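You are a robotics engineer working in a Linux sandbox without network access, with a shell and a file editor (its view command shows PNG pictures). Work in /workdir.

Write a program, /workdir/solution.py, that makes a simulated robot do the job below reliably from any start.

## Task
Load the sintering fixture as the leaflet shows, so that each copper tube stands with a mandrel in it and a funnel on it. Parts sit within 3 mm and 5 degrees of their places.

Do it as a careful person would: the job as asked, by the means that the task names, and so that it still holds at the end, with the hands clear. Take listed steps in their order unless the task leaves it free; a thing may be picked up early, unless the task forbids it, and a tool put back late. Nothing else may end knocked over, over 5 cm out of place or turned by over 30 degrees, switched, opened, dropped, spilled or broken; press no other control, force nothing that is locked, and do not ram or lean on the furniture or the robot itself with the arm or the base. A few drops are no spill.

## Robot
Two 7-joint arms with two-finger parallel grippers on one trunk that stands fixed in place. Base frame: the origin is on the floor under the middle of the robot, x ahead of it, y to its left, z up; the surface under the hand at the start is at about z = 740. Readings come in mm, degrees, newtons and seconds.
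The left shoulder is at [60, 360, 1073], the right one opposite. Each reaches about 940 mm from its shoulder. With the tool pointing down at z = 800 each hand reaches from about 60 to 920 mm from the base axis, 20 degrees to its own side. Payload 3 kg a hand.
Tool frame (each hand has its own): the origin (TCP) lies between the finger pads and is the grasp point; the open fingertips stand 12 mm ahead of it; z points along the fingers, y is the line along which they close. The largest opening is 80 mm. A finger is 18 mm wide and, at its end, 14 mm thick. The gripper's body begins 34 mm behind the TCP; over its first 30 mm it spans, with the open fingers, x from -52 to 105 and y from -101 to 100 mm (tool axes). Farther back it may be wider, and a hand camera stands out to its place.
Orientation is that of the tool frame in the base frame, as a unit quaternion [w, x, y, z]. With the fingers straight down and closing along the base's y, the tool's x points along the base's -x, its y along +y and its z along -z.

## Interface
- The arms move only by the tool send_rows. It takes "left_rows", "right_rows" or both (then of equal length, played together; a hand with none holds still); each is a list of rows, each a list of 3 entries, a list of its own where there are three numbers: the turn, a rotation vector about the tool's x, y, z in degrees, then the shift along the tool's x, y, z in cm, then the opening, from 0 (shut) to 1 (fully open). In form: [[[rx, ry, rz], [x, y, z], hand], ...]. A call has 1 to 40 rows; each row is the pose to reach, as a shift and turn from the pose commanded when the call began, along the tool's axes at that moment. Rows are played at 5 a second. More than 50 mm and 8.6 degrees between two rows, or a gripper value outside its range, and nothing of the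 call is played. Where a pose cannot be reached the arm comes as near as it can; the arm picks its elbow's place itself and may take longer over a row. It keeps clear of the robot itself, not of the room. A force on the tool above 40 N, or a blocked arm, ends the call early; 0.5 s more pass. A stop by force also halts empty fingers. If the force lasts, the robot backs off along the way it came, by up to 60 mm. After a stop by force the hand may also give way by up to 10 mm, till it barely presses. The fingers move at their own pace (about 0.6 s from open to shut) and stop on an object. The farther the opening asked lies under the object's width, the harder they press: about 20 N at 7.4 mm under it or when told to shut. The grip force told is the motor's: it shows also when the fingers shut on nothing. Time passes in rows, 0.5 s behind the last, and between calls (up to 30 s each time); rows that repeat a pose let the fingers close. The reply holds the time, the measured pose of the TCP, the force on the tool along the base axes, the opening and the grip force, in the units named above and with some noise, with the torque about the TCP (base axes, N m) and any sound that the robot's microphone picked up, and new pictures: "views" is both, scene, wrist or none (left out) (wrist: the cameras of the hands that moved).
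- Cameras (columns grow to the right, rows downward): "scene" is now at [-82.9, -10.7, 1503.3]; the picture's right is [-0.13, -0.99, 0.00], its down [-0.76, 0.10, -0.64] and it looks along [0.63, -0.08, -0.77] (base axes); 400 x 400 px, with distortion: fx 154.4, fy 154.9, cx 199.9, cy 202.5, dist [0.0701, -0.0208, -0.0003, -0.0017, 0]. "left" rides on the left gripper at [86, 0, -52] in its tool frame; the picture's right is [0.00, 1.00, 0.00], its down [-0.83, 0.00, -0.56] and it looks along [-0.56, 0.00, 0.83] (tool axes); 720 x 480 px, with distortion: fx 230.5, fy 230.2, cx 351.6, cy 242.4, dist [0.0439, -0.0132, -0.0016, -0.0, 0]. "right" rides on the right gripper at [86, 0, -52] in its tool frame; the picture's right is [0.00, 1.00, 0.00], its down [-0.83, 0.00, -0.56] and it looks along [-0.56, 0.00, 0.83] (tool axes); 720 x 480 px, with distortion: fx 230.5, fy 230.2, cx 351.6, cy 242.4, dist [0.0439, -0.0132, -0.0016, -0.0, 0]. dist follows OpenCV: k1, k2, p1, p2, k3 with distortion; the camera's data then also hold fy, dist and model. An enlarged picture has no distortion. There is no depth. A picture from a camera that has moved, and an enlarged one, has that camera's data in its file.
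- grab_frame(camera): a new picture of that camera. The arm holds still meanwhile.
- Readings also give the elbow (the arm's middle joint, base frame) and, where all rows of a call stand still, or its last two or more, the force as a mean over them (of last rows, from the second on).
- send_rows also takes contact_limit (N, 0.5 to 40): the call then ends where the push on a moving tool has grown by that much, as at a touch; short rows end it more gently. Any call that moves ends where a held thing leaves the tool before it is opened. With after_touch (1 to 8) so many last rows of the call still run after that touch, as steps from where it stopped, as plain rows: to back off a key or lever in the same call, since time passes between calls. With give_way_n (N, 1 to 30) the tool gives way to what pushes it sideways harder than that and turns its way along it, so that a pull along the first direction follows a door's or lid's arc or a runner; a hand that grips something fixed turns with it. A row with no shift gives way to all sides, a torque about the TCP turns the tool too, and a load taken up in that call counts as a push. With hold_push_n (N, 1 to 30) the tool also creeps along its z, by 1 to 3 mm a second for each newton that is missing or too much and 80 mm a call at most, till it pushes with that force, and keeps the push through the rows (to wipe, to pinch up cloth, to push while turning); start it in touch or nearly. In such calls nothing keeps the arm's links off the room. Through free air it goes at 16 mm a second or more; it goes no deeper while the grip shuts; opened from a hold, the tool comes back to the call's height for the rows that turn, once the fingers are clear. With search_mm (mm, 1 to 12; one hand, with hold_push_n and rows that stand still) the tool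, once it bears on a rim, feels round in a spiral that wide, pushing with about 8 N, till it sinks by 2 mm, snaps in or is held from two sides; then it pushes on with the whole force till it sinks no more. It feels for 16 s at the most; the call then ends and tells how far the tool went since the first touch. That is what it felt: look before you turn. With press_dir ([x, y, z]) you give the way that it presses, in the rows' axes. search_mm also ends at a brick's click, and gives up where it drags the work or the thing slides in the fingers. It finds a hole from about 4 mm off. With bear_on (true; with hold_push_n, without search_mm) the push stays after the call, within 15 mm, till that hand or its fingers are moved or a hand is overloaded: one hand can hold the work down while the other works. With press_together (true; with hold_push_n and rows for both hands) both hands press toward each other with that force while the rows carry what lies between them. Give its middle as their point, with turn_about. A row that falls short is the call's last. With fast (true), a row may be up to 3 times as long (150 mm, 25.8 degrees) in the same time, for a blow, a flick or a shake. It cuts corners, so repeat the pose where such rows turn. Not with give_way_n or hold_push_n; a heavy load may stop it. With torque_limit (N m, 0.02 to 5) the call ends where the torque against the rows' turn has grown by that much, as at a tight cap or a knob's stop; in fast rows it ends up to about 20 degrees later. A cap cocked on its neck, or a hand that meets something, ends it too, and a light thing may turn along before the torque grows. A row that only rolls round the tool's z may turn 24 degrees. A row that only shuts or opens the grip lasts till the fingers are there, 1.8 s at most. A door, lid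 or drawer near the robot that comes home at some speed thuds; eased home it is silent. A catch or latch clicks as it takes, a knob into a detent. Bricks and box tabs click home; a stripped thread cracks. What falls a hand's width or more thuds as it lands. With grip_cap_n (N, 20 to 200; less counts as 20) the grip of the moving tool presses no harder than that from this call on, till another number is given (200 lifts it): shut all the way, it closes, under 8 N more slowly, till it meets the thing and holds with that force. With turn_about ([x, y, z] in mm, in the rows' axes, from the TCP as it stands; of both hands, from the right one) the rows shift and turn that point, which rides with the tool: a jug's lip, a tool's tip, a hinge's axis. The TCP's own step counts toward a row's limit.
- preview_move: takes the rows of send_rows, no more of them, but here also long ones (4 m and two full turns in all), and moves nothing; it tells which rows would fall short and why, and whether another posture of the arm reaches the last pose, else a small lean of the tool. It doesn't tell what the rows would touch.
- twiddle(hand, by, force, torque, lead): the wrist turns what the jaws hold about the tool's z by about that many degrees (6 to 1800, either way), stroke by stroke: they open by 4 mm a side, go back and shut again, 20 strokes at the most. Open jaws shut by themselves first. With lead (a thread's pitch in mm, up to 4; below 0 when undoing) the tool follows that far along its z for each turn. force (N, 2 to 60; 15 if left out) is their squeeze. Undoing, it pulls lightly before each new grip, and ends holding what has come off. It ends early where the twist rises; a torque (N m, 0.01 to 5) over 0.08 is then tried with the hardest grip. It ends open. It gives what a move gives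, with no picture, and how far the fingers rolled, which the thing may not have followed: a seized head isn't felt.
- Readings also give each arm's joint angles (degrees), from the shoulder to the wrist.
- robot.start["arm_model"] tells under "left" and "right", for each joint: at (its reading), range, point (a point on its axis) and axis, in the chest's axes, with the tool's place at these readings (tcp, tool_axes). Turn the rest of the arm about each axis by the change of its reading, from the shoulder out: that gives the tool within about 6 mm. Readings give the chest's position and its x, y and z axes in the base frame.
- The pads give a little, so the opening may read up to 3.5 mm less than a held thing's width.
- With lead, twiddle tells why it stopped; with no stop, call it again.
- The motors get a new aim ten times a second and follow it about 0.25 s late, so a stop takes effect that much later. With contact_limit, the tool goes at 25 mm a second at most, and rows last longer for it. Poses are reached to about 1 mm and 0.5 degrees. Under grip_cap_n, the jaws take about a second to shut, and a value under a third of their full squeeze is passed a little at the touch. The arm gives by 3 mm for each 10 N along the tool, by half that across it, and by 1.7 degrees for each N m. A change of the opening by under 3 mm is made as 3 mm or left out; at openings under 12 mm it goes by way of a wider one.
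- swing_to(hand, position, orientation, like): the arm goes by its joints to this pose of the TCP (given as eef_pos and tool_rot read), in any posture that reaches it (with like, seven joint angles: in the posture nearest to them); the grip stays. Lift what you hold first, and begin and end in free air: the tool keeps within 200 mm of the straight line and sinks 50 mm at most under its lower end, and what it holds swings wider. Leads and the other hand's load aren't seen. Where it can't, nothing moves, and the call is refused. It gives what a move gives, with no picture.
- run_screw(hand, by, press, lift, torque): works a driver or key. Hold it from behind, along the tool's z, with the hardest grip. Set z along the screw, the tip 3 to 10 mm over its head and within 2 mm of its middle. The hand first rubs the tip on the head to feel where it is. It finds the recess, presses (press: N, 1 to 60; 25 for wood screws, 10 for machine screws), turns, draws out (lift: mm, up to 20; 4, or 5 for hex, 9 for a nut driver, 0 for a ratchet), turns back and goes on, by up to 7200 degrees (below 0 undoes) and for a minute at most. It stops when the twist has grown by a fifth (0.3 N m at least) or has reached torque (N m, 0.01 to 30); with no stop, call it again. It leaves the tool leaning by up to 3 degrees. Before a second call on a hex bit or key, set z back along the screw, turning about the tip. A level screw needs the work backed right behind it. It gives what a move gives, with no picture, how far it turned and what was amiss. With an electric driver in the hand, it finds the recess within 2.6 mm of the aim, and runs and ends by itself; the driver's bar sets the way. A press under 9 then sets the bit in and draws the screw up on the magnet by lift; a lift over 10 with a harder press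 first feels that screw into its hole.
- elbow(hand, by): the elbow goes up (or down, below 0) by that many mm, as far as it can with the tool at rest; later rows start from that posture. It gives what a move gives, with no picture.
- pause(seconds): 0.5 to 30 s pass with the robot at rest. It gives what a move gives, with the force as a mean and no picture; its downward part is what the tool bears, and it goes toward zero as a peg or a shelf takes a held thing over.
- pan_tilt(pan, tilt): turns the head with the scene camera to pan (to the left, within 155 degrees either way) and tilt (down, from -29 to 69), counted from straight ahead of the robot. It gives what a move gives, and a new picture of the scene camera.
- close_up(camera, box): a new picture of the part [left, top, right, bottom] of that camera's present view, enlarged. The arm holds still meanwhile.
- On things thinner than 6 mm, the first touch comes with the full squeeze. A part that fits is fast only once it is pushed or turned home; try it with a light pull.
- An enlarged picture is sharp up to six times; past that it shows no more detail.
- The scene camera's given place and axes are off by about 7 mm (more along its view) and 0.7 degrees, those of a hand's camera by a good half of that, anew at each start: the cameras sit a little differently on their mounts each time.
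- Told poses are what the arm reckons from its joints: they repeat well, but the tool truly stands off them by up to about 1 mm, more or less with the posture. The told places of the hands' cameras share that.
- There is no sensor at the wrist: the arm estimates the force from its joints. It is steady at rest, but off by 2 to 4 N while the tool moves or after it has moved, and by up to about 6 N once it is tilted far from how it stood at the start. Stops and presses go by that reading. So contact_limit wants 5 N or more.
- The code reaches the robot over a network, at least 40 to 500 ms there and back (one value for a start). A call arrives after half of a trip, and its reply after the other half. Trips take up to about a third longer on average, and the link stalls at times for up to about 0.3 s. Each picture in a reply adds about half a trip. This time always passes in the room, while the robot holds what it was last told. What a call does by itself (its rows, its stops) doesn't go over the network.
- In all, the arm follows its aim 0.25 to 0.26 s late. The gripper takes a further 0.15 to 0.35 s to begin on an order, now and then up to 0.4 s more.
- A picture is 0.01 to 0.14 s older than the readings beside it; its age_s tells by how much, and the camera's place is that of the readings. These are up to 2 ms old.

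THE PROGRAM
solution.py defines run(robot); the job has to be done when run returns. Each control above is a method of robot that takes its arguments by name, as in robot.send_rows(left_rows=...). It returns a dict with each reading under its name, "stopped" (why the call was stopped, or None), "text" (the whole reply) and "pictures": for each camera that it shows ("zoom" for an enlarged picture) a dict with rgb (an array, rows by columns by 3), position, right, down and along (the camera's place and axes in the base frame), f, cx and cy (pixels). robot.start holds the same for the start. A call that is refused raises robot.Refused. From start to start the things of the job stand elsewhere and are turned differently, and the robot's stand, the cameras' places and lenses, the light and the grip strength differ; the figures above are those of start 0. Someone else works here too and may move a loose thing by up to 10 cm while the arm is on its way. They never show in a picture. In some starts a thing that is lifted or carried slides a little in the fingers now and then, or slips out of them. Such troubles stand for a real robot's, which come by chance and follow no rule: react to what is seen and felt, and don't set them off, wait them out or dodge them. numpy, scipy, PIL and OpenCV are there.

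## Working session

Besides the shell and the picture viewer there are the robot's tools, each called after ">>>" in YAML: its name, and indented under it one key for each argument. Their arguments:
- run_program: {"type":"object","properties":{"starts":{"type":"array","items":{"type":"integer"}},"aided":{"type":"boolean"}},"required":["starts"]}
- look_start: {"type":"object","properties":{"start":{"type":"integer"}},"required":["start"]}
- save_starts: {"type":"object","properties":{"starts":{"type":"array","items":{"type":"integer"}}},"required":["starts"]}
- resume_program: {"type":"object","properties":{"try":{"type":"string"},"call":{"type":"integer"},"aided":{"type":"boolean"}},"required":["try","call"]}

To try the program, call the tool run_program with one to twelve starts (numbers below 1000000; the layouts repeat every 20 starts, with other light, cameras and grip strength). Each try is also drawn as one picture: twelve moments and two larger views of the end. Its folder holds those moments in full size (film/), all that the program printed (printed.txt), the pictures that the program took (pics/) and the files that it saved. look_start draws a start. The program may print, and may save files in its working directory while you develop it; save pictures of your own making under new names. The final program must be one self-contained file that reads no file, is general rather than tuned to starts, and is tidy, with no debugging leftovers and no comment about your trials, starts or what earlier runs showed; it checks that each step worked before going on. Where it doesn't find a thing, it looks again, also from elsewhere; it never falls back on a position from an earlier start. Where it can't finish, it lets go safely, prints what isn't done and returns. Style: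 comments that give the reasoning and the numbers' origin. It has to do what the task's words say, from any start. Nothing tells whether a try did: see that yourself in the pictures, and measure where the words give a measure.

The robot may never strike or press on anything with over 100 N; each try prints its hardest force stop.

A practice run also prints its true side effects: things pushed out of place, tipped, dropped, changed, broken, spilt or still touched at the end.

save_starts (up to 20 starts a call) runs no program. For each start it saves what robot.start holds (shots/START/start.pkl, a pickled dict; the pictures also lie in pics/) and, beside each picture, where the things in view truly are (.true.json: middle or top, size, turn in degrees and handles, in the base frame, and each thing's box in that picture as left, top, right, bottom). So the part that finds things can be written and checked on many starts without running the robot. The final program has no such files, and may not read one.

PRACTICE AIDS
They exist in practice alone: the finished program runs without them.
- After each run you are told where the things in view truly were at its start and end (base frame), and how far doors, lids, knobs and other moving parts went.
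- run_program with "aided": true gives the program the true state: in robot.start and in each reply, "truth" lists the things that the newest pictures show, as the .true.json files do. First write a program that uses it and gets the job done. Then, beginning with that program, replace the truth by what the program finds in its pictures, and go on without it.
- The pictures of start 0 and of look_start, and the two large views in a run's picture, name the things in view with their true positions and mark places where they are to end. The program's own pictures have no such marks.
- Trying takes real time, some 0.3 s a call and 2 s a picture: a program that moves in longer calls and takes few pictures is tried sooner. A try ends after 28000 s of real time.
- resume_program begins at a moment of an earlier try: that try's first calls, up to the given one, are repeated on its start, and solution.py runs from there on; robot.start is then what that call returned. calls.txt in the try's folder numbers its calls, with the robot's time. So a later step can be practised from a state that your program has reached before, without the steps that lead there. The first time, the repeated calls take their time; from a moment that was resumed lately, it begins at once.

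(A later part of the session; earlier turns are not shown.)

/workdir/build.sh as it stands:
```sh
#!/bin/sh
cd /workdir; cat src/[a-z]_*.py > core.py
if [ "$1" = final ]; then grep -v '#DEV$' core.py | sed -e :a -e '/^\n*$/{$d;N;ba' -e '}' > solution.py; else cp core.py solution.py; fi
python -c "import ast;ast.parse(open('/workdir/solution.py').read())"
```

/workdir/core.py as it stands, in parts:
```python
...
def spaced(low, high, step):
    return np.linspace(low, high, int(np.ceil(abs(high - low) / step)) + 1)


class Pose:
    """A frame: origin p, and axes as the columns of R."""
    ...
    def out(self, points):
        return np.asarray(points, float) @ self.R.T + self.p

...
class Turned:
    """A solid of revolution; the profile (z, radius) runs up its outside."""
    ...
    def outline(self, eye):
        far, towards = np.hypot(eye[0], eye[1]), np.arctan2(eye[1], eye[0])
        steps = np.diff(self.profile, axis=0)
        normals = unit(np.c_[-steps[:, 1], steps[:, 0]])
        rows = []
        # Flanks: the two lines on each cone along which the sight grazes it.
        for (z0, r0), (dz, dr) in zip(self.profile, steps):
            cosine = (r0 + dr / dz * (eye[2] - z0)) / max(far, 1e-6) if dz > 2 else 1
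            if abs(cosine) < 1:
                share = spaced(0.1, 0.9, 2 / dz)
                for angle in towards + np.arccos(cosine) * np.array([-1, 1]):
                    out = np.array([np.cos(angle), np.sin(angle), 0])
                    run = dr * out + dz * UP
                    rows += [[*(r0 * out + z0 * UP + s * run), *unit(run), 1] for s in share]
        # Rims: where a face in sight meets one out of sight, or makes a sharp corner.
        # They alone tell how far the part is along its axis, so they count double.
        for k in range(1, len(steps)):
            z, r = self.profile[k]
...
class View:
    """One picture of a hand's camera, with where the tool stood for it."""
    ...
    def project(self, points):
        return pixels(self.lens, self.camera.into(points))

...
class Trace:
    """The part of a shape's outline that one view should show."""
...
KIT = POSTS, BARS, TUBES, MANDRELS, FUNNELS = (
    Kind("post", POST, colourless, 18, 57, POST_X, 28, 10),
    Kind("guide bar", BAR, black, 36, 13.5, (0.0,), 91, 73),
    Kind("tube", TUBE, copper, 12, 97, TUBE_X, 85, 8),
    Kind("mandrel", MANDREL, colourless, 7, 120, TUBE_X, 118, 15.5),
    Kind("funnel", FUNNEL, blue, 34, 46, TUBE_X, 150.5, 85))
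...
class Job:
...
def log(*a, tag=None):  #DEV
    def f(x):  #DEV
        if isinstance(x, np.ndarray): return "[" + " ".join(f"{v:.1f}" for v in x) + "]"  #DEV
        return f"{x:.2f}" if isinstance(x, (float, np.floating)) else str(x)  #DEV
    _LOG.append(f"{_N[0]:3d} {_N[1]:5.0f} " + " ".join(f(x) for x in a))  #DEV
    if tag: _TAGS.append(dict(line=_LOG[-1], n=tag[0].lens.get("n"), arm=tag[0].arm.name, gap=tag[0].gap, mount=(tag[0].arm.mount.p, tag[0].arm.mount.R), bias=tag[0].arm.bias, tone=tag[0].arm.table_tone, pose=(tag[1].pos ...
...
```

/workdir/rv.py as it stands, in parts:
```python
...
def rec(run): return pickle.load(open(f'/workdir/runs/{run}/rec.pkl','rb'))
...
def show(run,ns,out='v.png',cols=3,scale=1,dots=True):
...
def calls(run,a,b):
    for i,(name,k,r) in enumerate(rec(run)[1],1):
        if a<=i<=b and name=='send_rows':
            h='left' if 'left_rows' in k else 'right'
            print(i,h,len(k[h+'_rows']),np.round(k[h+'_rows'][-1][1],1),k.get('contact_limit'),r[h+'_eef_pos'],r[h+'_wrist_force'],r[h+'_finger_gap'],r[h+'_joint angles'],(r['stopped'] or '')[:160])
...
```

```bash
cd /workdir && cat rv.py dev.py ds.py; ls runs | tail -20; ls runs/011_start12 runs/011_start12/pics | head -60; ls runs/011_start12/pics | wc -l; du -sh runs
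```

```text
import sys,pickle,glob,cv2,numpy as np
def rec(run): return pickle.load(open(f'/workdir/runs/{run}/rec.pkl','rb'))
def pic(run,n): return cv2.imread(glob.glob(f'/workdir/runs/{run}/pics/{n:03d}_*.png')[0])
def show(run,ns,out='v.png',cols=3,scale=1,dots=True):
    T=rec(run)[2]; ims=[]
    for n in ns:
        im=cv2.resize(pic(run,n)[:480,:720],None,fx=scale,fy=scale,interpolation=cv2.INTER_CUBIC); im=cv2.copyMakeBorder(im,0,int(480*scale)-im.shape[0],0,int(720*scale)-im.shape[1],0)
        for k,t in enumerate([t for t in T if t['n']==n]):
            if dots:
                for u in t['uv']: cv2.circle(im,tuple(np.rint(((u+.5)*scale-.5)*16).astype(int).tolist()),12,[(0,0,255),(0,255,0),(255,0,255)][k%3],-1,cv2.LINE_AA,4)
            cv2.putText(im,t['line'][:80],(3,14+14*k),0,.42,(0,255,255))
        ims.append(im)
    while len(ims)%cols: ims.append(ims[0]*0)
    cv2.imwrite(out,np.vstack([np.hstack(ims[i:i+cols]) for i in range(0,len(ims),cols)]))
def calls(run,a,b):
    for i,(name,k,r) in enumerate(rec(run)[1],1):
        if a<=i<=b and name=='send_rows':
            h='left' if 'left_rows' in k else 'right'
            print(i,h,len(k[h+'_rows']),np.round(k[h+'_rows'][-1][1],1),k.get('contact_limit'),r[h+'_eef_pos'],r[h+'_wrist_force'],r[h+'_finger_gap'],r[h+'_joint angles'],(r['stopped'] or '')[:160])
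if __name__=='__main__':
    if sys.argv[2]=='c': calls(sys.argv[1],int(sys.argv[3]),int(sys.argv[4]))
    else: show(sys.argv[1],[int(a) for a in sys.argv[2:]],cols=2 if len(sys.argv)<=6 else 3)
import json,pickle,cv2,numpy as np,glob,os
def start(s): return pickle.load(open(f'/workdir/shots/{s}/start.pkl','rb'))
def truth(s):
    out={}
    for c in('scene','left','right'):
        for t in json.load(open(f'/workdir/shots/{s}/pics/000_{c}.true.json'))['things']:
            out[(t['name'],tuple(t['centre']))]=t
    return list(out.values())
def load(path):
    path=path.replace('.png','').replace('.json','')
    p=json.load(open(path+'.json'))
    for k in('position','right','down','along','dist'):
        if k in p: p[k]=np.array(p[k],float)
    p['rgb']=cv2.imread(path+'.png')[:,:,::-1].copy()
    return p
def proj(p,P):
    d=np.asarray(P,float)-p['position']; z=d@p['along']; x=d@p['right']/z; y=d@p['down']/z
    if 'dist' in p:
        k1,k2,p1,p2,k3=p['dist']; r2=x*x+y*y; g=1+k1*r2+k2*r2*r2
        x,y=x*g+2*p1*x*y+p2*(r2+2*x*x),y*g+p1*(r2+2*y*y)+2*p2*x*y
        x=np.where((r2<3.6)&(z>0),x,1e3)
    return np.stack([p['f']*x+p['cx'],p.get('fy',p['f'])*y+p['cy']],-1)
def ortho(p,z,x0,x1,y0,y1,res):
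    X,Y=np.meshgrid(np.arange(x1,x0,-res),np.arange(y1,y0,-res),indexing='ij')
    uv=proj(p,np.stack([X,Y,np.full_like(X,z)],-1)).astype(np.float32)
    return cv2.remap(p['rgb'],uv[...,0],uv[...,1],cv2.INTER_LINEAR)
import pickle,dev,time
from core import *
np.set_printoptions(precision=2,suppress=True,linewidth=200)
class A:
    def __init__(s,name): s.name=name; s.mount=MOUNT; s.gap=80; s.table_tone=np.zeros(3); s.bias=np.zeros(3)
SET=(2,3,6,7,9,10,12,13,14)
def load(s,run='008'):
    L=pickle.load(open(f'/workdir/runs/{run}_start{s}/log.pkl','rb')); arms={h:A(h) for h in('left','right')}; out=[]
    for h,tag,gap,pic,eef in L:
        arms[h].gap=gap; v=View(pic,arms[h]); v.tag=tag; v.eef=eef; out.append(v)
    for v in out[:2]: v.arm.table_tone=table_tone(v)
    return arms,out
def draw(v,items,scale=1):
    im=cv2.resize(v.lens['rgb'][:,:,::-1],None,fx=scale,fy=scale,interpolation=cv2.INTER_CUBIC)
    for shape,pose in items:
        t=Trace(v,shape,pose,-1e9)
        for u in t.uv: cv2.circle(im,tuple(np.rint(((u+.5)*scale-.5)*16).astype(int).tolist()),12,(0,0,255),-1,cv2.LINE_AA,4)
    return im
008_start14
008_start2
008_start3
008_start6
008_start7
008_start9
009_start0
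010_start0
011_start0
011_start1
011_start12
011_start15
011_start2
011_start3
011_start4
011_start5
011_start6
011_start7
011_start8
011_start9
runs/011_start12:
calls.txt
film
film.png
log.txt
pics
printed.txt
rec.pkl
solution.py

runs/011_start12/pics:
000_left.json
000_left.png
000_right.json
000_right.png
000_scene.json
000_scene.png
003_left.json
003_left.png
004_right.json
004_right.png
008_zoom.json
008_zoom.png
010_zoom.json
010_zoom.png
013_zoom.json
013_zoom.png
014_left.json
014_left.png
016_zoom.json
016_zoom.png
019_zoom.json
019_zoom.png
020_left.json
020_left.png
022_zoom.json
022_zoom.png
023_left.json
023_left.png
026_left.json
026_left.png
030_zoom.json
030_zoom.png
032_zoom.json
032_zoom.png
034_zoom.json
034_zoom.png
035_right.json
035_right.png
038_zoom.json
038_zoom.png
041_zoom.json
041_zoom.png
042_right.json
042_right.png
044_zoom.json
044_zoom.png
045_right.json
045_right.png
048_right.json
124
1015M	runs
```

```bash
cd /workdir && cat runs/011_start15/log.txt | cut -c1-170
```

```text
  4     4 base [759.4 -49.2 739.9] 0.70 [1.38, 1.38, 1.16, 0.79, 0.77]
 40    64 cal left [-0.1 -0.1 -2.7] [-0.4 0.9 -0.1] [760.2 -51.1 740.0] 89.96
 40    64 cal right [-1.8 0.2 -3.2] [0.4 -0.9 0.2] [760.2 -51.1 740.0] 89.96
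 40    64 leaflet [833.8 -21.8 739.9] -88.96 0.64
 40    64 find tube 0.92 [754.4 181.8 739.6]
 40    64 find mandrel 1.08 [749.1 -304.4 739.5]
 40    64 find post 0.89 [581.3 230.2 739.8]
 40    64 find guide bar 1.14 [625.4 -31.0 739.5]
 40    64 find funnel 0.81 [556.9 -332.7 740.0]
 40    64 find funnel 0.78 [877.8 -337.8 739.5]
 40    64 find funnel 0.74 [660.6 -178.7 739.8]
 40    64 pick post left 1.37 [584.2 252.0 808.8] -60.00 12.00
 43   100   stand [581.1 230.6 740.5] 0.67
 43   100   sight [584.1 252.6 753.1] 0.67
 46   105   steady [-0.1 0.0 0.3] 0.13 0.63
 47   107   grip 17.90 [11.6 -0.0 55.5] [-0.2 0.1 1.6]
 49   108   hand  [-0.6 -0.2 -0.1] 0.63 [-0.6 -0.3 -0.1] 0.63
 49   108  put 95.00 0.71 -45.04 11.69
 51   112   hand  [0.3 -0.1 0.1] 0.59 [0.3 -0.1 0.1] 0.60
 51   112   seat [-0.5 0.1 -0.1] 0.68
 53   117   down 0.77 [0.2 -0.7 0.8] [-0.3 0.7 0.6]
 56   120   check [-0.4 0.3 1.7] 0.31 0.72
 56   120 pick post right 1.17 [578.1 208.8 809.5] 45.00 12.00
 59   132   stand [580.9 230.3 740.5] 0.72
 59   132   sight [577.9 208.3 752.9] 0.73
 62   137   steady [0.2 -0.2 -0.0] 0.27 0.62
 64   140   grip 17.20 [13.0 -0.0 57.3] [2.8 -1.7 0.0]
 66   142   hand SLID [-0.9 -0.3 0.3] 0.39 [-0.7 -0.5 -0.4] 0.44
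 66   142  put -95.00 0.59 29.96 11.65
 68   146   hand  [0.3 -0.3 0.1] 0.55 [0.4 -0.3 0.1] 0.55
 68   146   seat [-0.4 0.1 -0.3] 0.64
 70   150   down 0.79 [0.4 0.4 0.8] [0.1 -2.1 4.0]
 73   154   check [-0.6 -0.4 1.3] 0.36 0.76
 73   154 pick guide bar right 1.79 [625.4 -31.0 755.0] 52.59 12.00
 75   158   sight [625.5 -30.8 739.6] 0.70
 78   161   steady [-0.1 0.5 -0.3] 0.00 0.73
 79   163   grip 35.90 [3.2 -0.0 15.8] [0.8 0.1 0.4]
 81   165   hand  [-0.1 0.6 -0.4] 0.58 [-1.8 0.0 -1.1] 0.46
 81   165  put 0.00 1.25 90.24 11.93
 83   168   hand  [0.3 -0.0 -0.1] 0.56 [1.0 -0.0 -0.3] 0.58
 83   168   seat [-0.5 -0.2 -0.2] 0.55
 85   172   down -0.02 [0.1 0.6 -0.0] [-1.0 1.8 3.8]
 88   175   check [-0.1 -0.1 1.3] 0.04 0.70
 88   175 pick tube left 4.74 [760.9 225.3 842.6] -60.00 36.00
 91   188   stand [754.4 181.9 739.7] 0.57
 91   188   sight [761.0 225.5 745.0] 0.62
 94   193   steady [0.2 0.6 0.8] 0.92 0.65
 96   196   grip 11.70 [56.2 0.0 78.7] [0.2 -1.1 1.8]
 98   197   hand  [-0.4 -0.0 -0.1] 0.67 [-0.1 -0.1 -0.8] 0.71
 98   197  put -48.00 3.18 -30.04 35.44
100   202   hand  [-0.4 -0.1 0.2] 0.66 [-0.4 -0.1 0.1] 0.66
100   202   seat [-0.6 0.8 -0.1] 0.47
102   209   down 0.83 [0.5 -1.1 0.8] [-0.5 0.9 4.7]
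105   212   check [-0.1 -0.6 -0.4] 1.81 0.61
105   212 pick tube left 3.55 [754.4 181.9 842.7] -60.00 24.00
107   217   stand [754.4 182.4 739.9] 0.56
107   217   sight [754.2 182.2 745.1] 0.60
110   221   steady [1.0 -2.0 0.6] 0.65 0.86
112   224   grip 11.30 [40.9 0.0 87.1] [0.0 1.0 0.0]
114   225   hand  [1.5 -0.0 -0.5] 0.80 [1.5 -0.0 -0.5] 0.80
114   225  put 0.00 2.59 -30.04 25.41
116   229   hand  [0.1 0.0 0.2] 0.70 [0.1 -0.0 0.2] 0.72
116   229   seat [-0.5 0.5 0.1] 0.42
118   236   down 0.46 [0.4 -0.8 0.5] [-1.4 1.0 5.5]
121   239   check [0.1 -0.2 0.2] 0.43 0.58
121   239 pick tube left 2.58 [747.8 138.9 842.9] -15.00 12.00
123   243   stand [754.6 182.5 740.4] 0.69
123   243   sight [748.4 139.2 745.2] 0.70
126   247   steady [1.7 -0.4 -0.6] 1.45 0.67
128   250   grip 12.10 [22.5 0.0 93.9] [-1.1 0.5 1.5]
130   251   hand  [0.7 0.5 -0.3] 0.64 [0.6 0.5 -0.2] 0.65
130   251  put 48.00 2.04 -30.04 14.00
132   255   hand  [0.1 -0.3 0.1] 0.67 [-0.0 -0.3 0.5] 0.71
132   255   seat [-0.5 0.0 0.0] 0.39
134   261   down -0.08 [1.1 -0.6 -0.1] [0.5 -0.6 2.6]
137   264   check [0.4 -0.1 -0.1] 0.41 0.58
137   264 pick mandrel right 3.13 [750.8 -348.3 865.5] 45.00 12.00
140   277   stand [749.4 -303.4 739.9] 0.68
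140   277   sight [751.0 -347.3 745.9] 0.69
143   281   steady [0.0 0.1 0.3] 0.43 0.79
144   283   grip 7.00 [25.3 0.0 116.9] [0.2 1.7 -1.2]
145   285 STOP right [751.5 -346.4 911.0] stopped in row 5 (right hand): the held thing left the tool; the commanded pose is now the measured one
145   285 SLIPPED [751.5 -346.4 911.0] [0.6 1.9 45.5] 0.00 []
149   288 pick mandrel right 3.13 [750.8 -348.3 865.5] 45.00 12.00
151   292   stand [749.2 -304.2 740.4] 0.67
151   292   sight [751.1 -348.2 746.4] 0.69
154   296   steady [-0.1 0.3 -0.0] 0.16 0.80
155   298   grip 7.00 [24.3 0.0 117.7] [0.0 1.0 -0.4]
157   300   hand  [0.1 0.5 0.0] 0.81 [0.1 0.5 0.0] 0.81
157   300  put 48.00 2.49 29.96 11.90
159   305   hand SLID [-0.4 -0.1 0.5] 0.57 [13.1 -0.6 -2.6] 0.63
159   305   seat [-0.4 -0.4 -0.2] 0.40
159   305   tube top [-0.1 0.1 -0.0] 0.41
161   310   down 68.57 [-0.2 0.4 68.6] [0.3 0.2 0.0]
162   311   down 68.48 [0.3 0.4 68.5] [-1.6 -2.0 -0.2]
163   312  put 48.00 1.65 29.96 19.34
165   314   hand SLID [-0.4 -0.4 0.2] 0.53 [-12.5 -0.0 -0.2] 0.65
165   314   seat [-0.1 -0.0 -0.3] 0.40
165   314   tube top [-0.5 0.2 -0.0] 0.41
167   321   down 4.05 [0.8 -0.2 4.0] [-1.0 0.8 0.5]
168   323   down 4.05 [0.8 -0.2 4.0] [-1.0 1.0 0.7]
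169   325  put 48.00 2.07 29.96 14.32
171   327   hand SLID [0.5 0.3 0.7] 0.60 [13.9 -0.2 -0.0] 0.69
171   327   seat [-0.6 -0.4 -0.2] 0.41
171   327   tube top [-0.1 0.4 -0.0] 0.42
173   332   down 67.74 [2.3 -0.1 67.7] [-0.4 0.1 0.7]
174   333   down 66.51 [1.3 0.7 66.5] [-0.3 -0.5 0.5]
175   334  put 48.00 1.59 29.96 21.98
177   336   hand  [1.0 0.3 -0.4] 0.39 [-10.1 0.4 3.7] 0.39
177   336   seat [0.0 0.0 0.0] 0.19
177   336   tube top [-0.5 -0.6 -0.0] 0.18
179   344   down -2.38 [1.2 -0.1 -2.4] [-0.5 0.9 0.6]
182   347   check [-0.2 -0.1 -8.6] 0.54 0.28
182   347 pick mandrel right 2.34 [749.2 -304.2 866.4] 45.00 12.00
184   352   stand [749.1 -303.8 740.3] 0.73
184   352   sight [749.1 -303.6 746.3] 0.74
187   356   steady [0.3 0.5 -0.0] 0.04 0.76
188   358   grip 6.60 [25.0 0.0 117.9] [1.3 1.5 -0.4]
190   360   hand  [-0.0 0.7 -0.1] 0.80 [-0.0 0.7 -0.2] 0.80
190   360  put 0.00 1.70 29.96 12.22
192   364   hand  [-0.5 -0.6 0.3] 0.58 [-0.8 -0.6 1.2] 0.61
192   364   seat [0.0 0.0 0.0] 0.19
192   364   tube top [0.4 -0.2 0.0] 0.12
194   370   down 56.59 [1.5 -0.5 56.6] [-0.4 1.8 -0.9]
195   371   down 56.19 [1.7 -0.5 56.2] [-1.0 1.6 -0.9]
196   373  put 0.00 1.53 29.96 12.09
198   374   hand  [0.1 -0.0 0.0] 0.57 [-0.1 0.0 0.7] 0.60
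198   374   seat [0.0 0.0 0.0] 0.16
198   374   tube top [0.1 -0.1 0.0] 0.09
200   381   down 55.76 [1.7 -0.2 55.8] [-0.2 -0.3 0.0]
201   382   down 55.65 [1.2 -0.4 55.7] [-0.1 -0.3 0.2]
202   384  put 0.00 1.52 29.96 12.19
204   385   hand  [0.3 0.1 0.3] 0.60 [0.3 0.1 0.8] 0.61
204   385   seat [0.0 0.0 0.0] 0.18
204   385   tube top [0.2 0.1 0.0] 0.10
206   391   down 55.31 [1.5 -0.4 55.3] [2.7 -0.7 -0.5]
207   393   down 55.42 [1.1 -0.4 55.4] [1.8 -0.5 0.6]
208   394  put 0.00 1.46 29.96 12.35
210   396   hand  [0.1 0.1 -0.0] 0.60 [-0.0 0.1 0.5] 0.61
210   396   seat [0.0 0.0 0.0] 0.17
210   396   tube top [-0.0 -0.0 0.0] 0.09
212   402   down 54.92 [1.0 -0.1 54.9] [0.4 1.6 1.1]
213   403   down 54.92 [1.2 -0.4 54.9] [-0.4 0.9 1.7]
```

```bash
cd /workdir && df -h . | tail -1; ls runs/011_start12/pics | tail -8 | tr '\n' ' '; ls runs/011_start15/pics | tail -8| tr '\n' ' '; ls runs/011_start0/pics | wc -l; ls runs/011_start0/pics | tail -4; cat runs/011_start12/log.txt | tail -32 | cut -c1-150; tail -5 runs/011_start12/calls.txt; free -m
```

```text
/dev/vda        252G  2.5G   79G   3% /
175_zoom.json 175_zoom.png 181_zoom.json 181_zoom.png 187_zoom.json 187_zoom.png 194_zoom.json 194_zoom.png 223_zoom.json 223_zoom.png 229_zoom.json 229_zoom.png 236_zoom.json 236_zoom.png 242_zoom.json 242_zoom.png 184
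283_zoom.json
283_zoom.png
289_zoom.json
289_zoom.png
133   251   down -0.17 [0.4 0.7 -0.2] [2.1 1.2 5.9]
136   254   check [0.9 0.3 -1.6] 1.07 0.83
136   254 pick mandrel right 2.34 [650.7 -268.3 865.4] 45.00 12.00
139   268   stand [648.9 -224.3 741.0] 0.67
139   268   sight [651.0 -268.4 747.1] 0.72
142   272   steady [0.5 0.3 0.5] 0.25 0.69
144   275   grip 7.10 [24.7 -0.0 117.8] [0.0 0.2 0.9]
146   277   hand  [1.3 -0.3 -0.4] 0.75 [1.4 -0.3 -0.5] 0.76
146   277  put 0.00 1.66 29.98 12.36
148   281   hand SLID [-0.4 0.0 0.8] 0.59 [1.9 0.0 -6.2] 0.64
148   281   seat [-1.0 -0.9 0.2] 0.38
148   281   tube top [0.3 0.4 -0.0] 0.50
150   284   down 109.31 [1.5 -0.5 109.3] [-0.2 0.2 1.5]
151   285   down 109.21 [1.8 -0.3 109.2] [0.6 0.6 1.7]
152   286  put 0.00 2.15 14.98 12.89
154   288   hand  [-0.4 -0.0 0.3] 0.61 [-0.5 -0.0 0.5] 0.63
154   288   seat [-0.6 -0.3 0.2] 0.39
154   288   tube top [0.0 -0.4 -0.0] 0.51
156   292   down 108.94 [1.5 0.0 108.9] [0.2 0.6 1.4]
157   293   down 108.93 [1.7 0.3 108.9] [0.6 0.3 2.5]
158   294  put 0.00 2.10 14.98 12.79
160   296   hand  [-0.2 0.1 0.2] 0.63 [-0.2 0.1 0.2] 0.63
160   296   seat [-0.6 -0.8 0.3] 0.39
160   296   tube top [-0.1 -0.1 -0.0] 0.50
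162   303   down 6.60 [0.4 0.1 6.6] [-0.8 1.0 0.3]
163   304   down 6.50 [0.7 0.6 6.5] [-0.4 0.4 1.2]
164   306  put 0.00 2.13 14.98 12.68
166   308   hand  [3.3 -0.3 -0.9] 0.67 [3.5 -0.3 -0.7] 0.69
166   308   seat [-0.5 -0.6 0.4] 0.39
166   308   tube top [0.4 0.1 -0.0] 0.48
168   311   down 108.61 [1.6 1.4 108.6] [-0.2 0.5 2.4]
169   313   down 108.50 [2.4 0.6 108.5] [0.1 0.6 2.0]
167 309.9 s send_rows
168 311.3 s send_rows
169 312.6 s send_rows
170 313.7 s send_rows
171 318.0 s send_rows
               total        used        free      shared  buff/cache   available
Mem:            3984         271        3809          13          55        3713
Swap:              0           0           0
```

```bash
cd /workdir && for s in 12 15 0 1; do echo $s; ls runs/011_start$s/pics/*.png | sed 's/.*\///; s/_.*//' | tr '\n' ' '; echo; done; grep -n "hand" runs/011_start0/log.txt | cut -c1-110 | tail -16
```

```text
12
000 000 000 003 004 008 010 013 014 016 019 020 022 023 026 030 032 034 035 038 041 042 044 045 048 052 056 060 062 068 071 074 078 080 086 090 094 097 100 105 109 112 117 119 125 128 131 135 138 143 146 149 153 156 161 165 168 172 175 181 187 194 
15
000 000 000 003 004 008 010 013 014 016 019 020 022 023 026 030 033 035 036 039 041 042 045 046 048 052 056 060 062 068 073 076 081 083 089 092 095 098 101 106 110 113 118 120 126 128 132 136 138 144 146 149 154 156 162 166 169 172 175 178 181 184 186 193 200 206 212 214 217 220 223 229 236 242 
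0
000 000 000 003 004 008 010 013 014 016 019 020 022 023 026 030 032 034 035 038 040 041 044 045 047 050 054 057 061 067 071 075 079 082 088 092 096 099 102 108 112 115 120 122 128 130 134 138 141 147 149 152 156 158 164 166 170 173 175 181 185 188 192 195 200 202 206 209 211 217 220 224 228 230 236 239 242 245 247 250 252 254 257 260 264 266 272 274 277 281 283 289 
1
000 000 000 003 004 008 010 013 014 016 019 020 022 023 026 030 032 034 036 038 041 042 044 045 048 051 054 058 061 067 071 075 078 081 087 089 093 097 100 105 108 111 115 118 123 126 129 134 136 142 144 147 152 154 160 164 167 171 174 179 182 185 189 191 197 199 202 206 209 214 218 221 225 227 233 235 238 241 243 249 252 256 260 262 268 
60:113   194   hand  [1.1 0.1 -0.1] 0.90 [1.2 0.1 -0.1] 0.90
62:115   200   hand  [0.1 -0.0 0.1] 0.76 [0.1 -0.0 0.2] 0.76
71:128   223   hand  [1.1 0.1 -0.3] 0.86 [1.1 0.1 -0.3] 0.86
73:130   228   hand  [0.2 -0.0 -0.0] 0.76 [0.2 -0.0 -0.1] 0.76
82:143   257   hand  [1.4 -0.1 -0.1] 0.80 [1.7 -0.1 -0.6] 0.81
84:145   260   hand  [-0.1 0.0 0.0] 0.70 [-0.0 0.0 -0.2] 0.70
94:160   294   hand  [0.9 -0.2 0.1] 0.80 [0.9 -0.2 0.1] 0.80
96:162   298   hand  [-0.3 -0.2 0.1] 0.74 [-0.4 -0.2 0.3] 0.74
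106:175   321   hand  [1.5 -0.8 -0.1] 0.87 [1.6 -0.8 -0.2] 0.87
108:177   326   hand  [-0.2 0.4 0.1] 0.77 [-0.4 0.3 0.5] 0.77
117:192   358   hand  [0.0 -1.1 -0.6] 0.82 [0.1 -1.1 -0.6] 0.82
119:194   363   hand  [-0.0 -0.1 0.1] 0.85 [-0.0 -0.1 0.1] 0.85
131:225   424   hand  [0.2 -0.0 -0.1] 0.76 [0.2 -0.0 -0.1] 0.76
133:227   429   hand  [-0.0 0.1 0.1] 0.79 [-0.0 0.1 0.1] 0.79
142:241   453   hand  [-0.1 -0.2 0.1] 0.72 [-0.1 -0.2 0.1] 0.72
144:243   458   hand  [0.2 0.1 0.0] 0.78 [0.2 0.1 0.0] 0.78
```

```bash
cd /workdir && python - <<'E'
import re
s=open('rv.py').read()
s=s.replace('''def pic(run,n): return cv2.imread(glob.glob(f'/workdir/runs/{run}/pics/{n:03d}_*.png')[0])''','''import functools
@functools.lru_cache(None)
def files(run):
    F=sorted((f for f in glob.glob(f'/workdir/runs/{run}/pics/*.png') if not f.split('/')[-1].startswith('000')),key=lambda f:int(f.split('/')[-1].split('_')[0]))
    N=[i for i,c in enumerate(rec(run)[1],1) for _ in c[2]['pictures']]
    assert len(F)==len(N),(len(F),len(N))
    return dict(zip(N,F))
def pic(run,n): return cv2.imread(files(run)[n])''').replace("def rec(run)","import functools\n@functools.lru_cache(None)\ndef rec(run)")
open('rv.py','w').write(s)
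E
python -c "
import rv
rv.show('011_start12',[146,148,160,166],cols=2,scale=1.3)"
```

```text
(no output)
```

View /workdir/v.png

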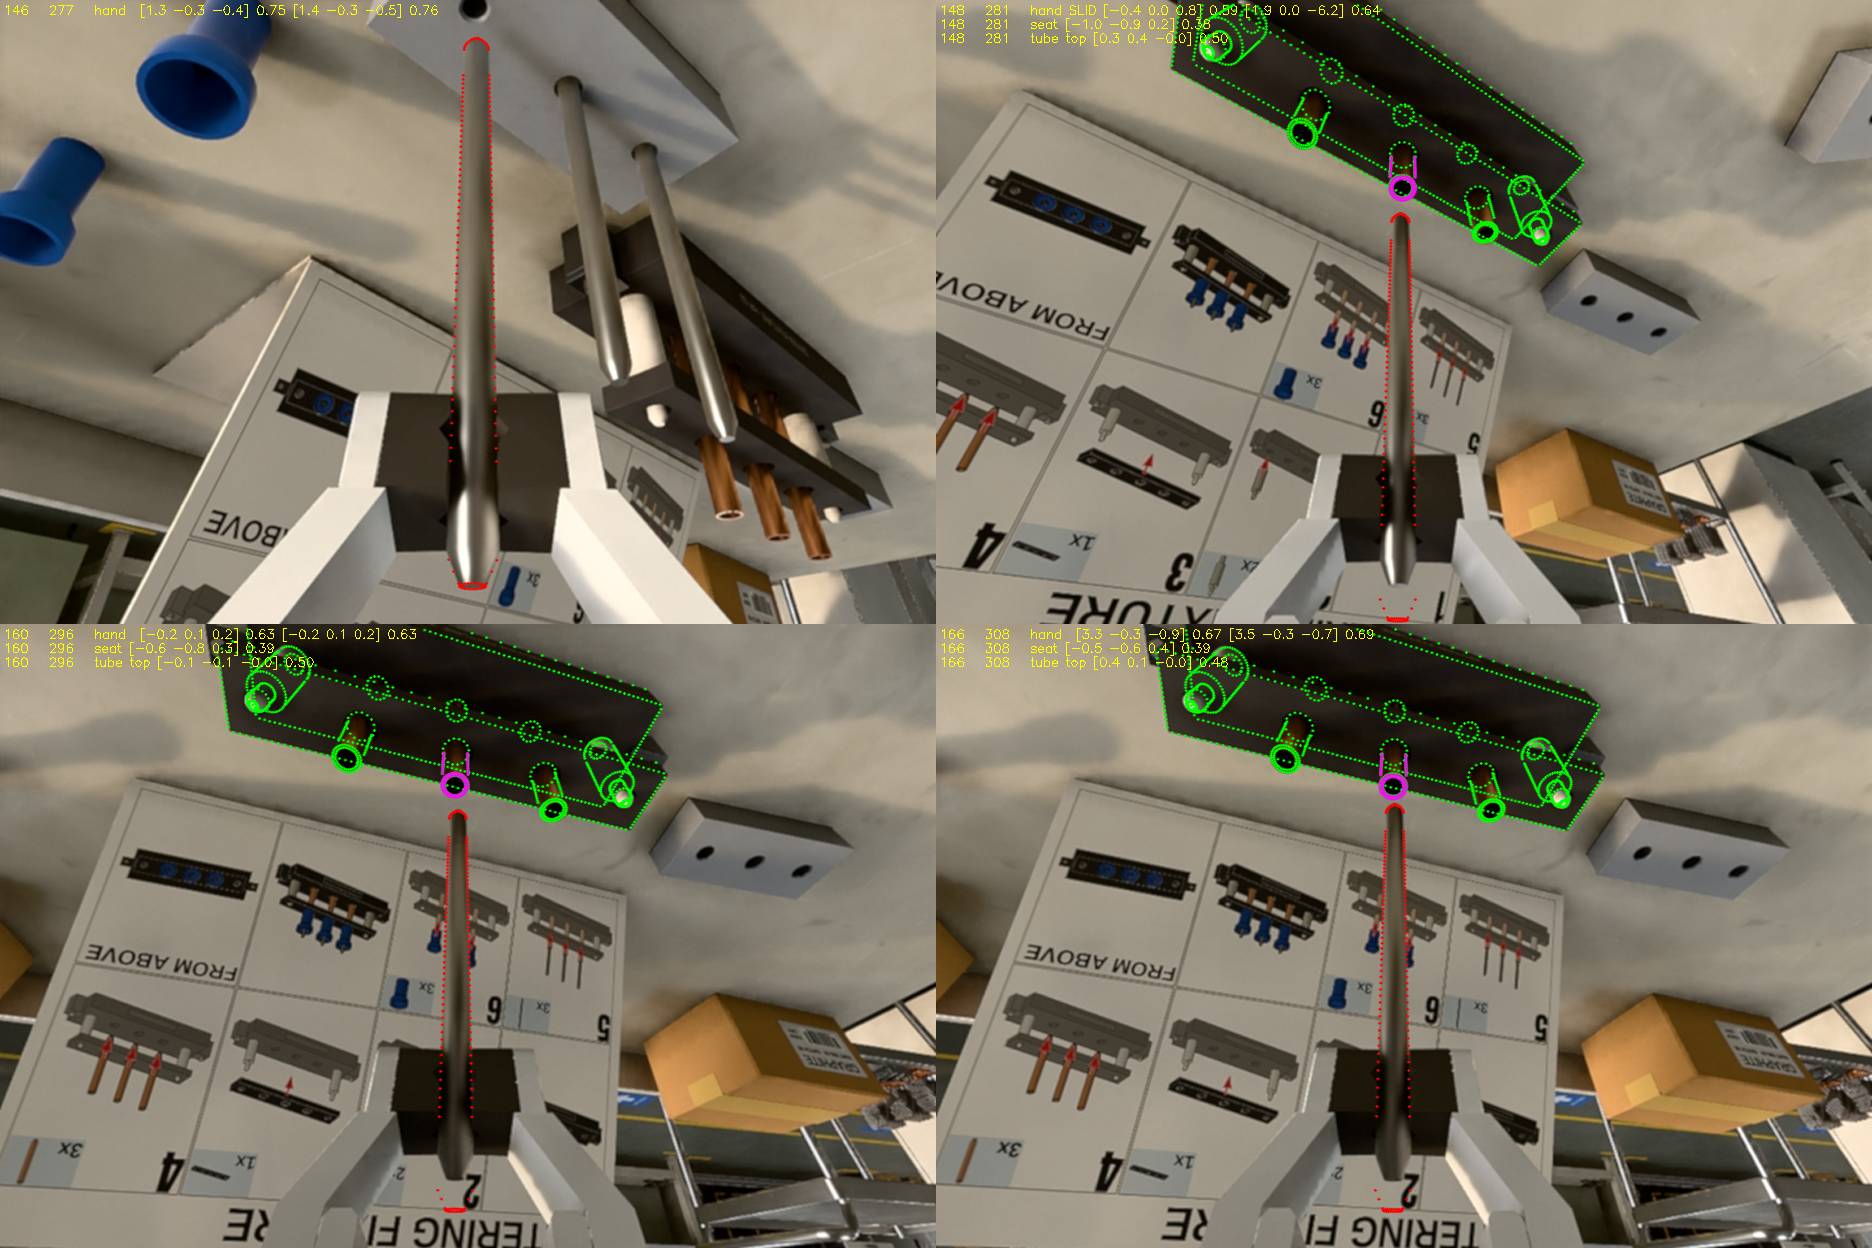

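```bash
cd /workdir && python -c "
import rv
rv.show('011_start15',[159,171,177,182],cols=2,scale=1.2); rv.calls('011_start15',171,180)"; grep -h SLID runs/011*/log.txt | cut -c1-100
```

```text
172 right 3 [0.6 0.  0.9] None [753.8, -5.2, 986.1] [1.3, 0.2, -1.6] 7.0 [8.8, 38.1, 22.6, 86.1, -19.8, 37.0, 7.9] 
173 right 4 [ 4.2  0.  10.5] 9.0 [754.5, -5.4, 943.4] [-0.4, 0.1, 0.7] 7.0 [9.9, 41.2, 20.6, 87.4, -21.4, 32.0, 9.2] stopped in row 2 (right hand): the force on the tool changed by as much as was asked; the commanded pose now lies on the row's line, as far along as the tool go
174 right 3 [2.6 0.  6.6] 9.0 [754.1, -4.9, 942.2] [-0.3, -0.5, 0.5] 7.0 [9.9, 41.3, 20.7, 87.3, -21.0, 32.1, 8.9] stopped in row 1 (right hand): the force on the tool changed by as much as was asked; the commanded pose now lies on the row's line, as far along as the tool go
175 right 4 [-2.   0.  -5.1] None [753.4, -4.6, 997.8] [-0.7, 0.4, -0.8] 7.0 [9.3, 37.1, 22.1, 85.8, -19.0, 38.0, 7.7] 
176 right 5 [-0.2 -0.  -0.3] None [754.5, -4.7, 1000.8] [-1.4, 0.3, 0.2] 7.0 [9.3, 37.0, 22.2, 85.4, -18.9, 38.5, 7.5] 
178 right 3 [ 0.5 -0.   1.3] None [754.9, -5.5, 987.2] [-1.4, 0.0, -1.4] 7.0 [9.2, 37.9, 22.0, 86.1, -19.0, 36.6, 7.5] 
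179 right 4 [ 4.3  0.  10.5] 10.0 [755.8, -5.2, 873.5] [-0.5, 0.9, 0.6] 7.0 [12.2, 47.7, 17.4, 86.5, -22.3, 26.2, 9.9] 
180 right 2 [0. 0. 0.] None [755.5, -5.7, 873.9] [0.0, 1.3, 0.6] 21.1 [12.1, 47.6, 17.4, 86.7, -22.3, 26.1, 10.0] 
 97   166   hand SLID [-0.2 0.3 0.4] 0.39 [-3.0 0.3 11.4] 0.45
 99   170   hand SLID [0.3 -0.3 -0.3] 0.37 [4.1 -0.1 10.7] 0.77
 82   156   hand SLID [0.5 0.3 2.4] 0.41 [1.5 0.0 4.5] 0.74
148   281   hand SLID [-0.4 0.0 0.8] 0.59 [1.9 0.0 -6.2] 0.64
 66   142   hand SLID [-0.9 -0.3 0.3] 0.39 [-0.7 -0.5 -0.4] 0.44
159   305   hand SLID [-0.4 -0.1 0.5] 0.57 [13.1 -0.6 -2.6] 0.63
165   314   hand SLID [-0.4 -0.4 0.2] 0.53 [-12.5 -0.0 -0.2] 0.65
171   327   hand SLID [0.5 0.3 0.7] 0.60 [13.9 -0.2 -0.0] 0.69
127   267   hand SLID [0.0 -0.0 0.2] 0.62 [-0.2 -0.0 0.9] 0.68
143   301   hand SLID [0.1 0.1 0.2] 0.63 [-0.2 0.1 0.8] 0.68
207   433   hand SLID [-0.3 -0.1 0.1] 0.40 [0.0 1.9 -0.6] 0.84
 81   170   hand SLID [0.3 0.2 -0.6] 0.63 [0.4 0.4 -1.5] 0.68
 49    97   hand SLID [0.5 0.1 -0.3] 0.58 [2.4 0.3 -1.3] 0.74
 51   101   hand SLID [-0.2 -0.1 0.3] 0.70 [0.5 -0.1 -0.4] 0.78
```

View /workdir/v.png

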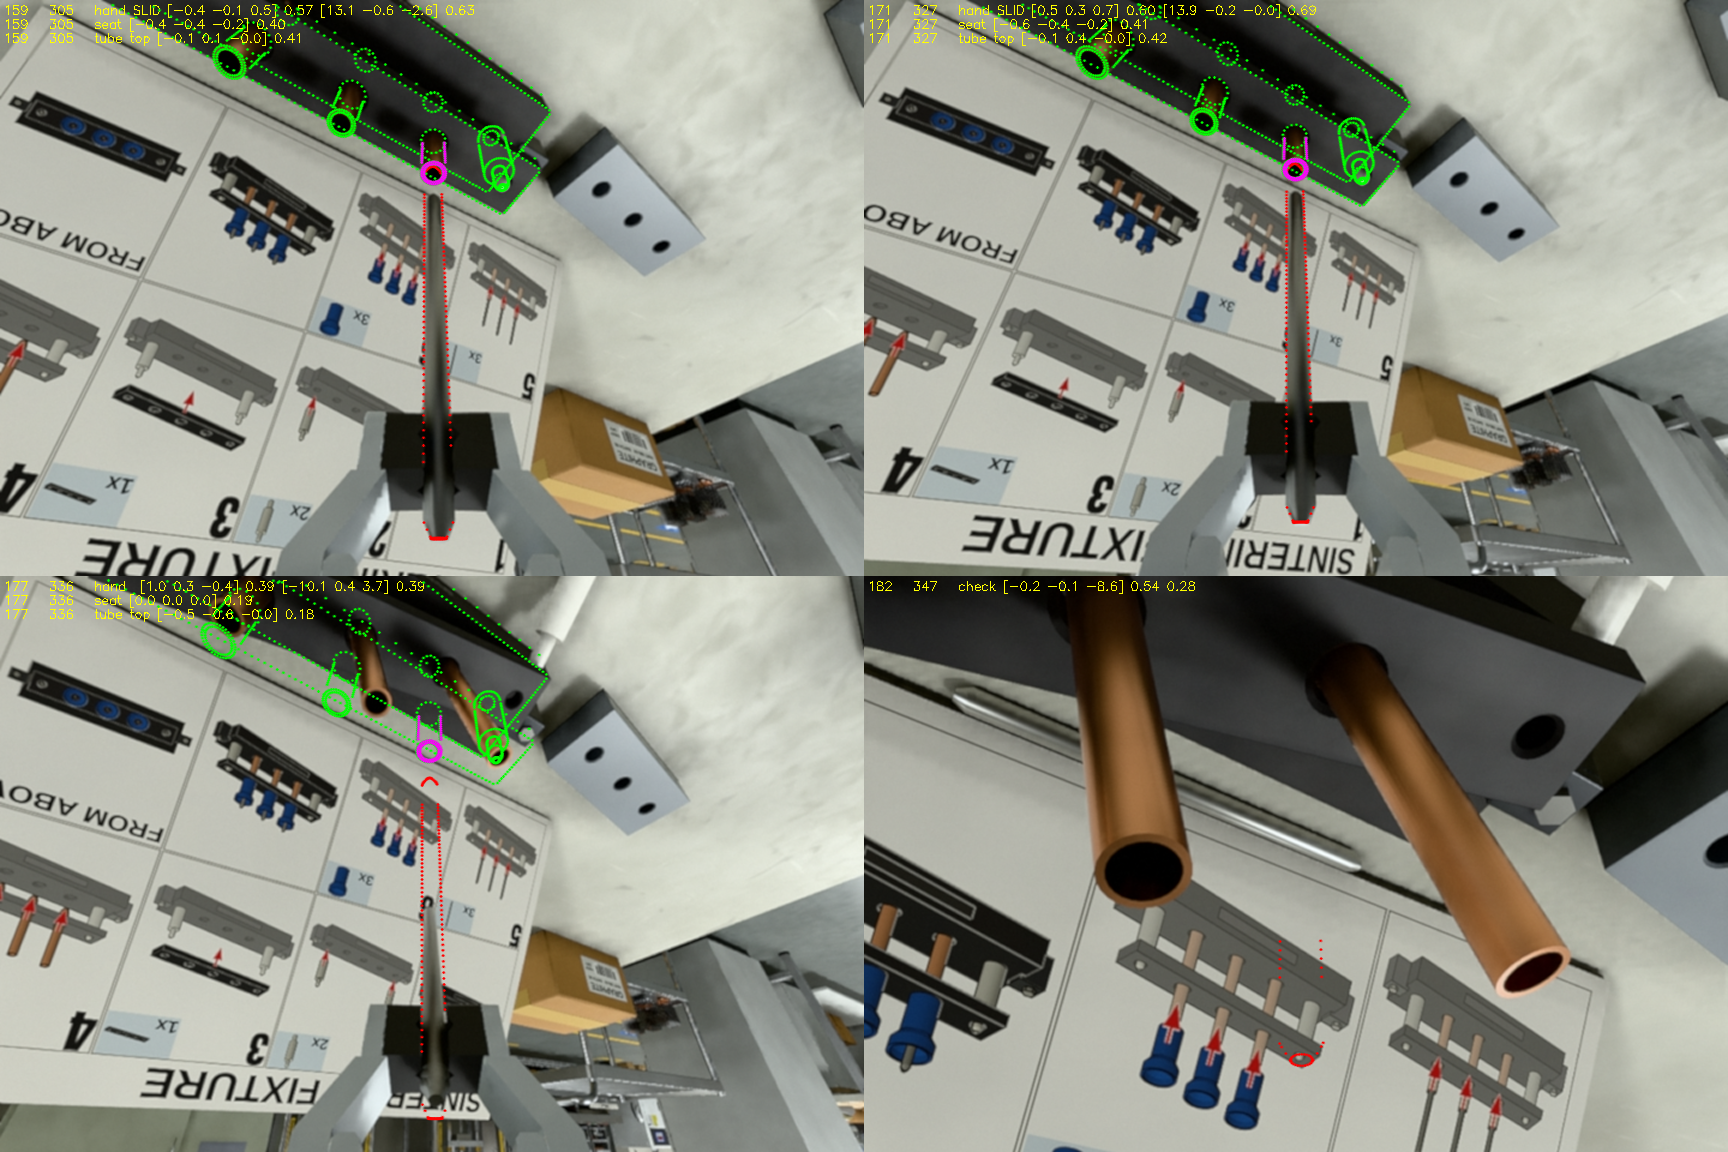

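```bash
cd /workdir && cat > off.py <<'E'
"""Offline views from recorded runs."""
import rv,glob,os,cv2,numpy as np
from core import *
np.set_printoptions(precision=2,suppress=True,linewidth=200)
class A: pass
def view(run,tag):
    a=A(); a.name=tag['arm']; a.gap=tag['gap']; a.mount=Pose(*tag['mount']); a.bias=tag['bias']; a.table_tone=tag['tone']
    p=dict(list(rv.rec(run)[1][tag['n']-1][2]['pictures'].values())[0]); p['rgb']=rv.pic(run,tag['n'])[:,:,::-1].copy()
    return View(p,a)
def tags(run):
    """Tags with the kind being handled and an episode number."""
    lines=open(f'/workdir/runs/{run}/log.txt').read().split('\n'); kind={}; k=None; e=0
    for l in lines:
        if ' pick ' in l: k=[x for x in KIT if ' pick '+x.name in l][0]; e+=1
        kind[l]=(k,e)
    return [dict(t,kind=kind[t['line']][0],ep=kind[t['line']][1],what=t['line'][10:].split()[0],P=Pose(*t['pose'])) for t in rv.rec(run)[2]]
def runs(pat): return sorted(os.path.basename(os.path.dirname(f)) for f in glob.glob(f'/workdir/runs/{pat}/rec.pkl'))
def draw(v,items,scale=1,crop=None,r=.75):
    im=cv2.resize(v.lens['rgb'][:,:,::-1],None,fx=scale,fy=scale,interpolation=cv2.INTER_CUBIC)
    for k,(shape,pose) in enumerate(items):
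        for u in Trace(v,shape,pose,-1e9).uv: cv2.circle(im,tuple(np.rint(((u+.5)*scale-.5)*16).astype(int).tolist()),int(16*r),[(0,0,255),(0,255,0),(255,0,255)][k%3],-1,cv2.LINE_AA,4)
    if crop is not None:
        c,h=crop; im=cv2.getRectSubPix(im,(2*h,2*h),tuple(((c+.5)*scale-.5).tolist()))
    return im
def sheet(ims,cols,out='v.png'):
    ims=list(ims)
    while len(ims)%cols: ims.append(ims[0]*0)
    cv2.imwrite(out,np.vstack([np.hstack(ims[i:i+cols]) for i in range(0,len(ims),cols)]))
E
python - <<'E'
import re
s=open('/workdir/src/a_geometry.py').read()
s=s.replace("share = spaced(0.1, 0.9, 2 / dz)","share = spaced(0.7, dz - 0.7, 2) / dz")
open('/workdir/src/a_geometry.py','w').write(s)
E
sh build.sh; cat > t11.py <<'E'
from off import *
M=Turned([(0,1.9),(8,3.5),(127,3.5),(135,1.9)])
ims=[]
for run in ['011_start0','011_start1','011_start5','011_start7','011_start8']:
    T=[t for t in tags(run) if t['kind'] is MANDRELS]
    for what in ('hand','check'):
        t=[t for t in T if t['what']==what][0]; v=view(run,t)
        ims.append(draw(v,[(M,t['P'])],4,(v.project(t['P'].out([0,0,129])),160),1))
        if what=='hand': ims.append(draw(v,[(M,t['P'])],6,(v.project(t['P'].out([0,0,5])),160),1))
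sheet([ims[i*3+j] for j in range(3) for i in range(5)],5)
E
python t11.py
```

```text
(no output)
```

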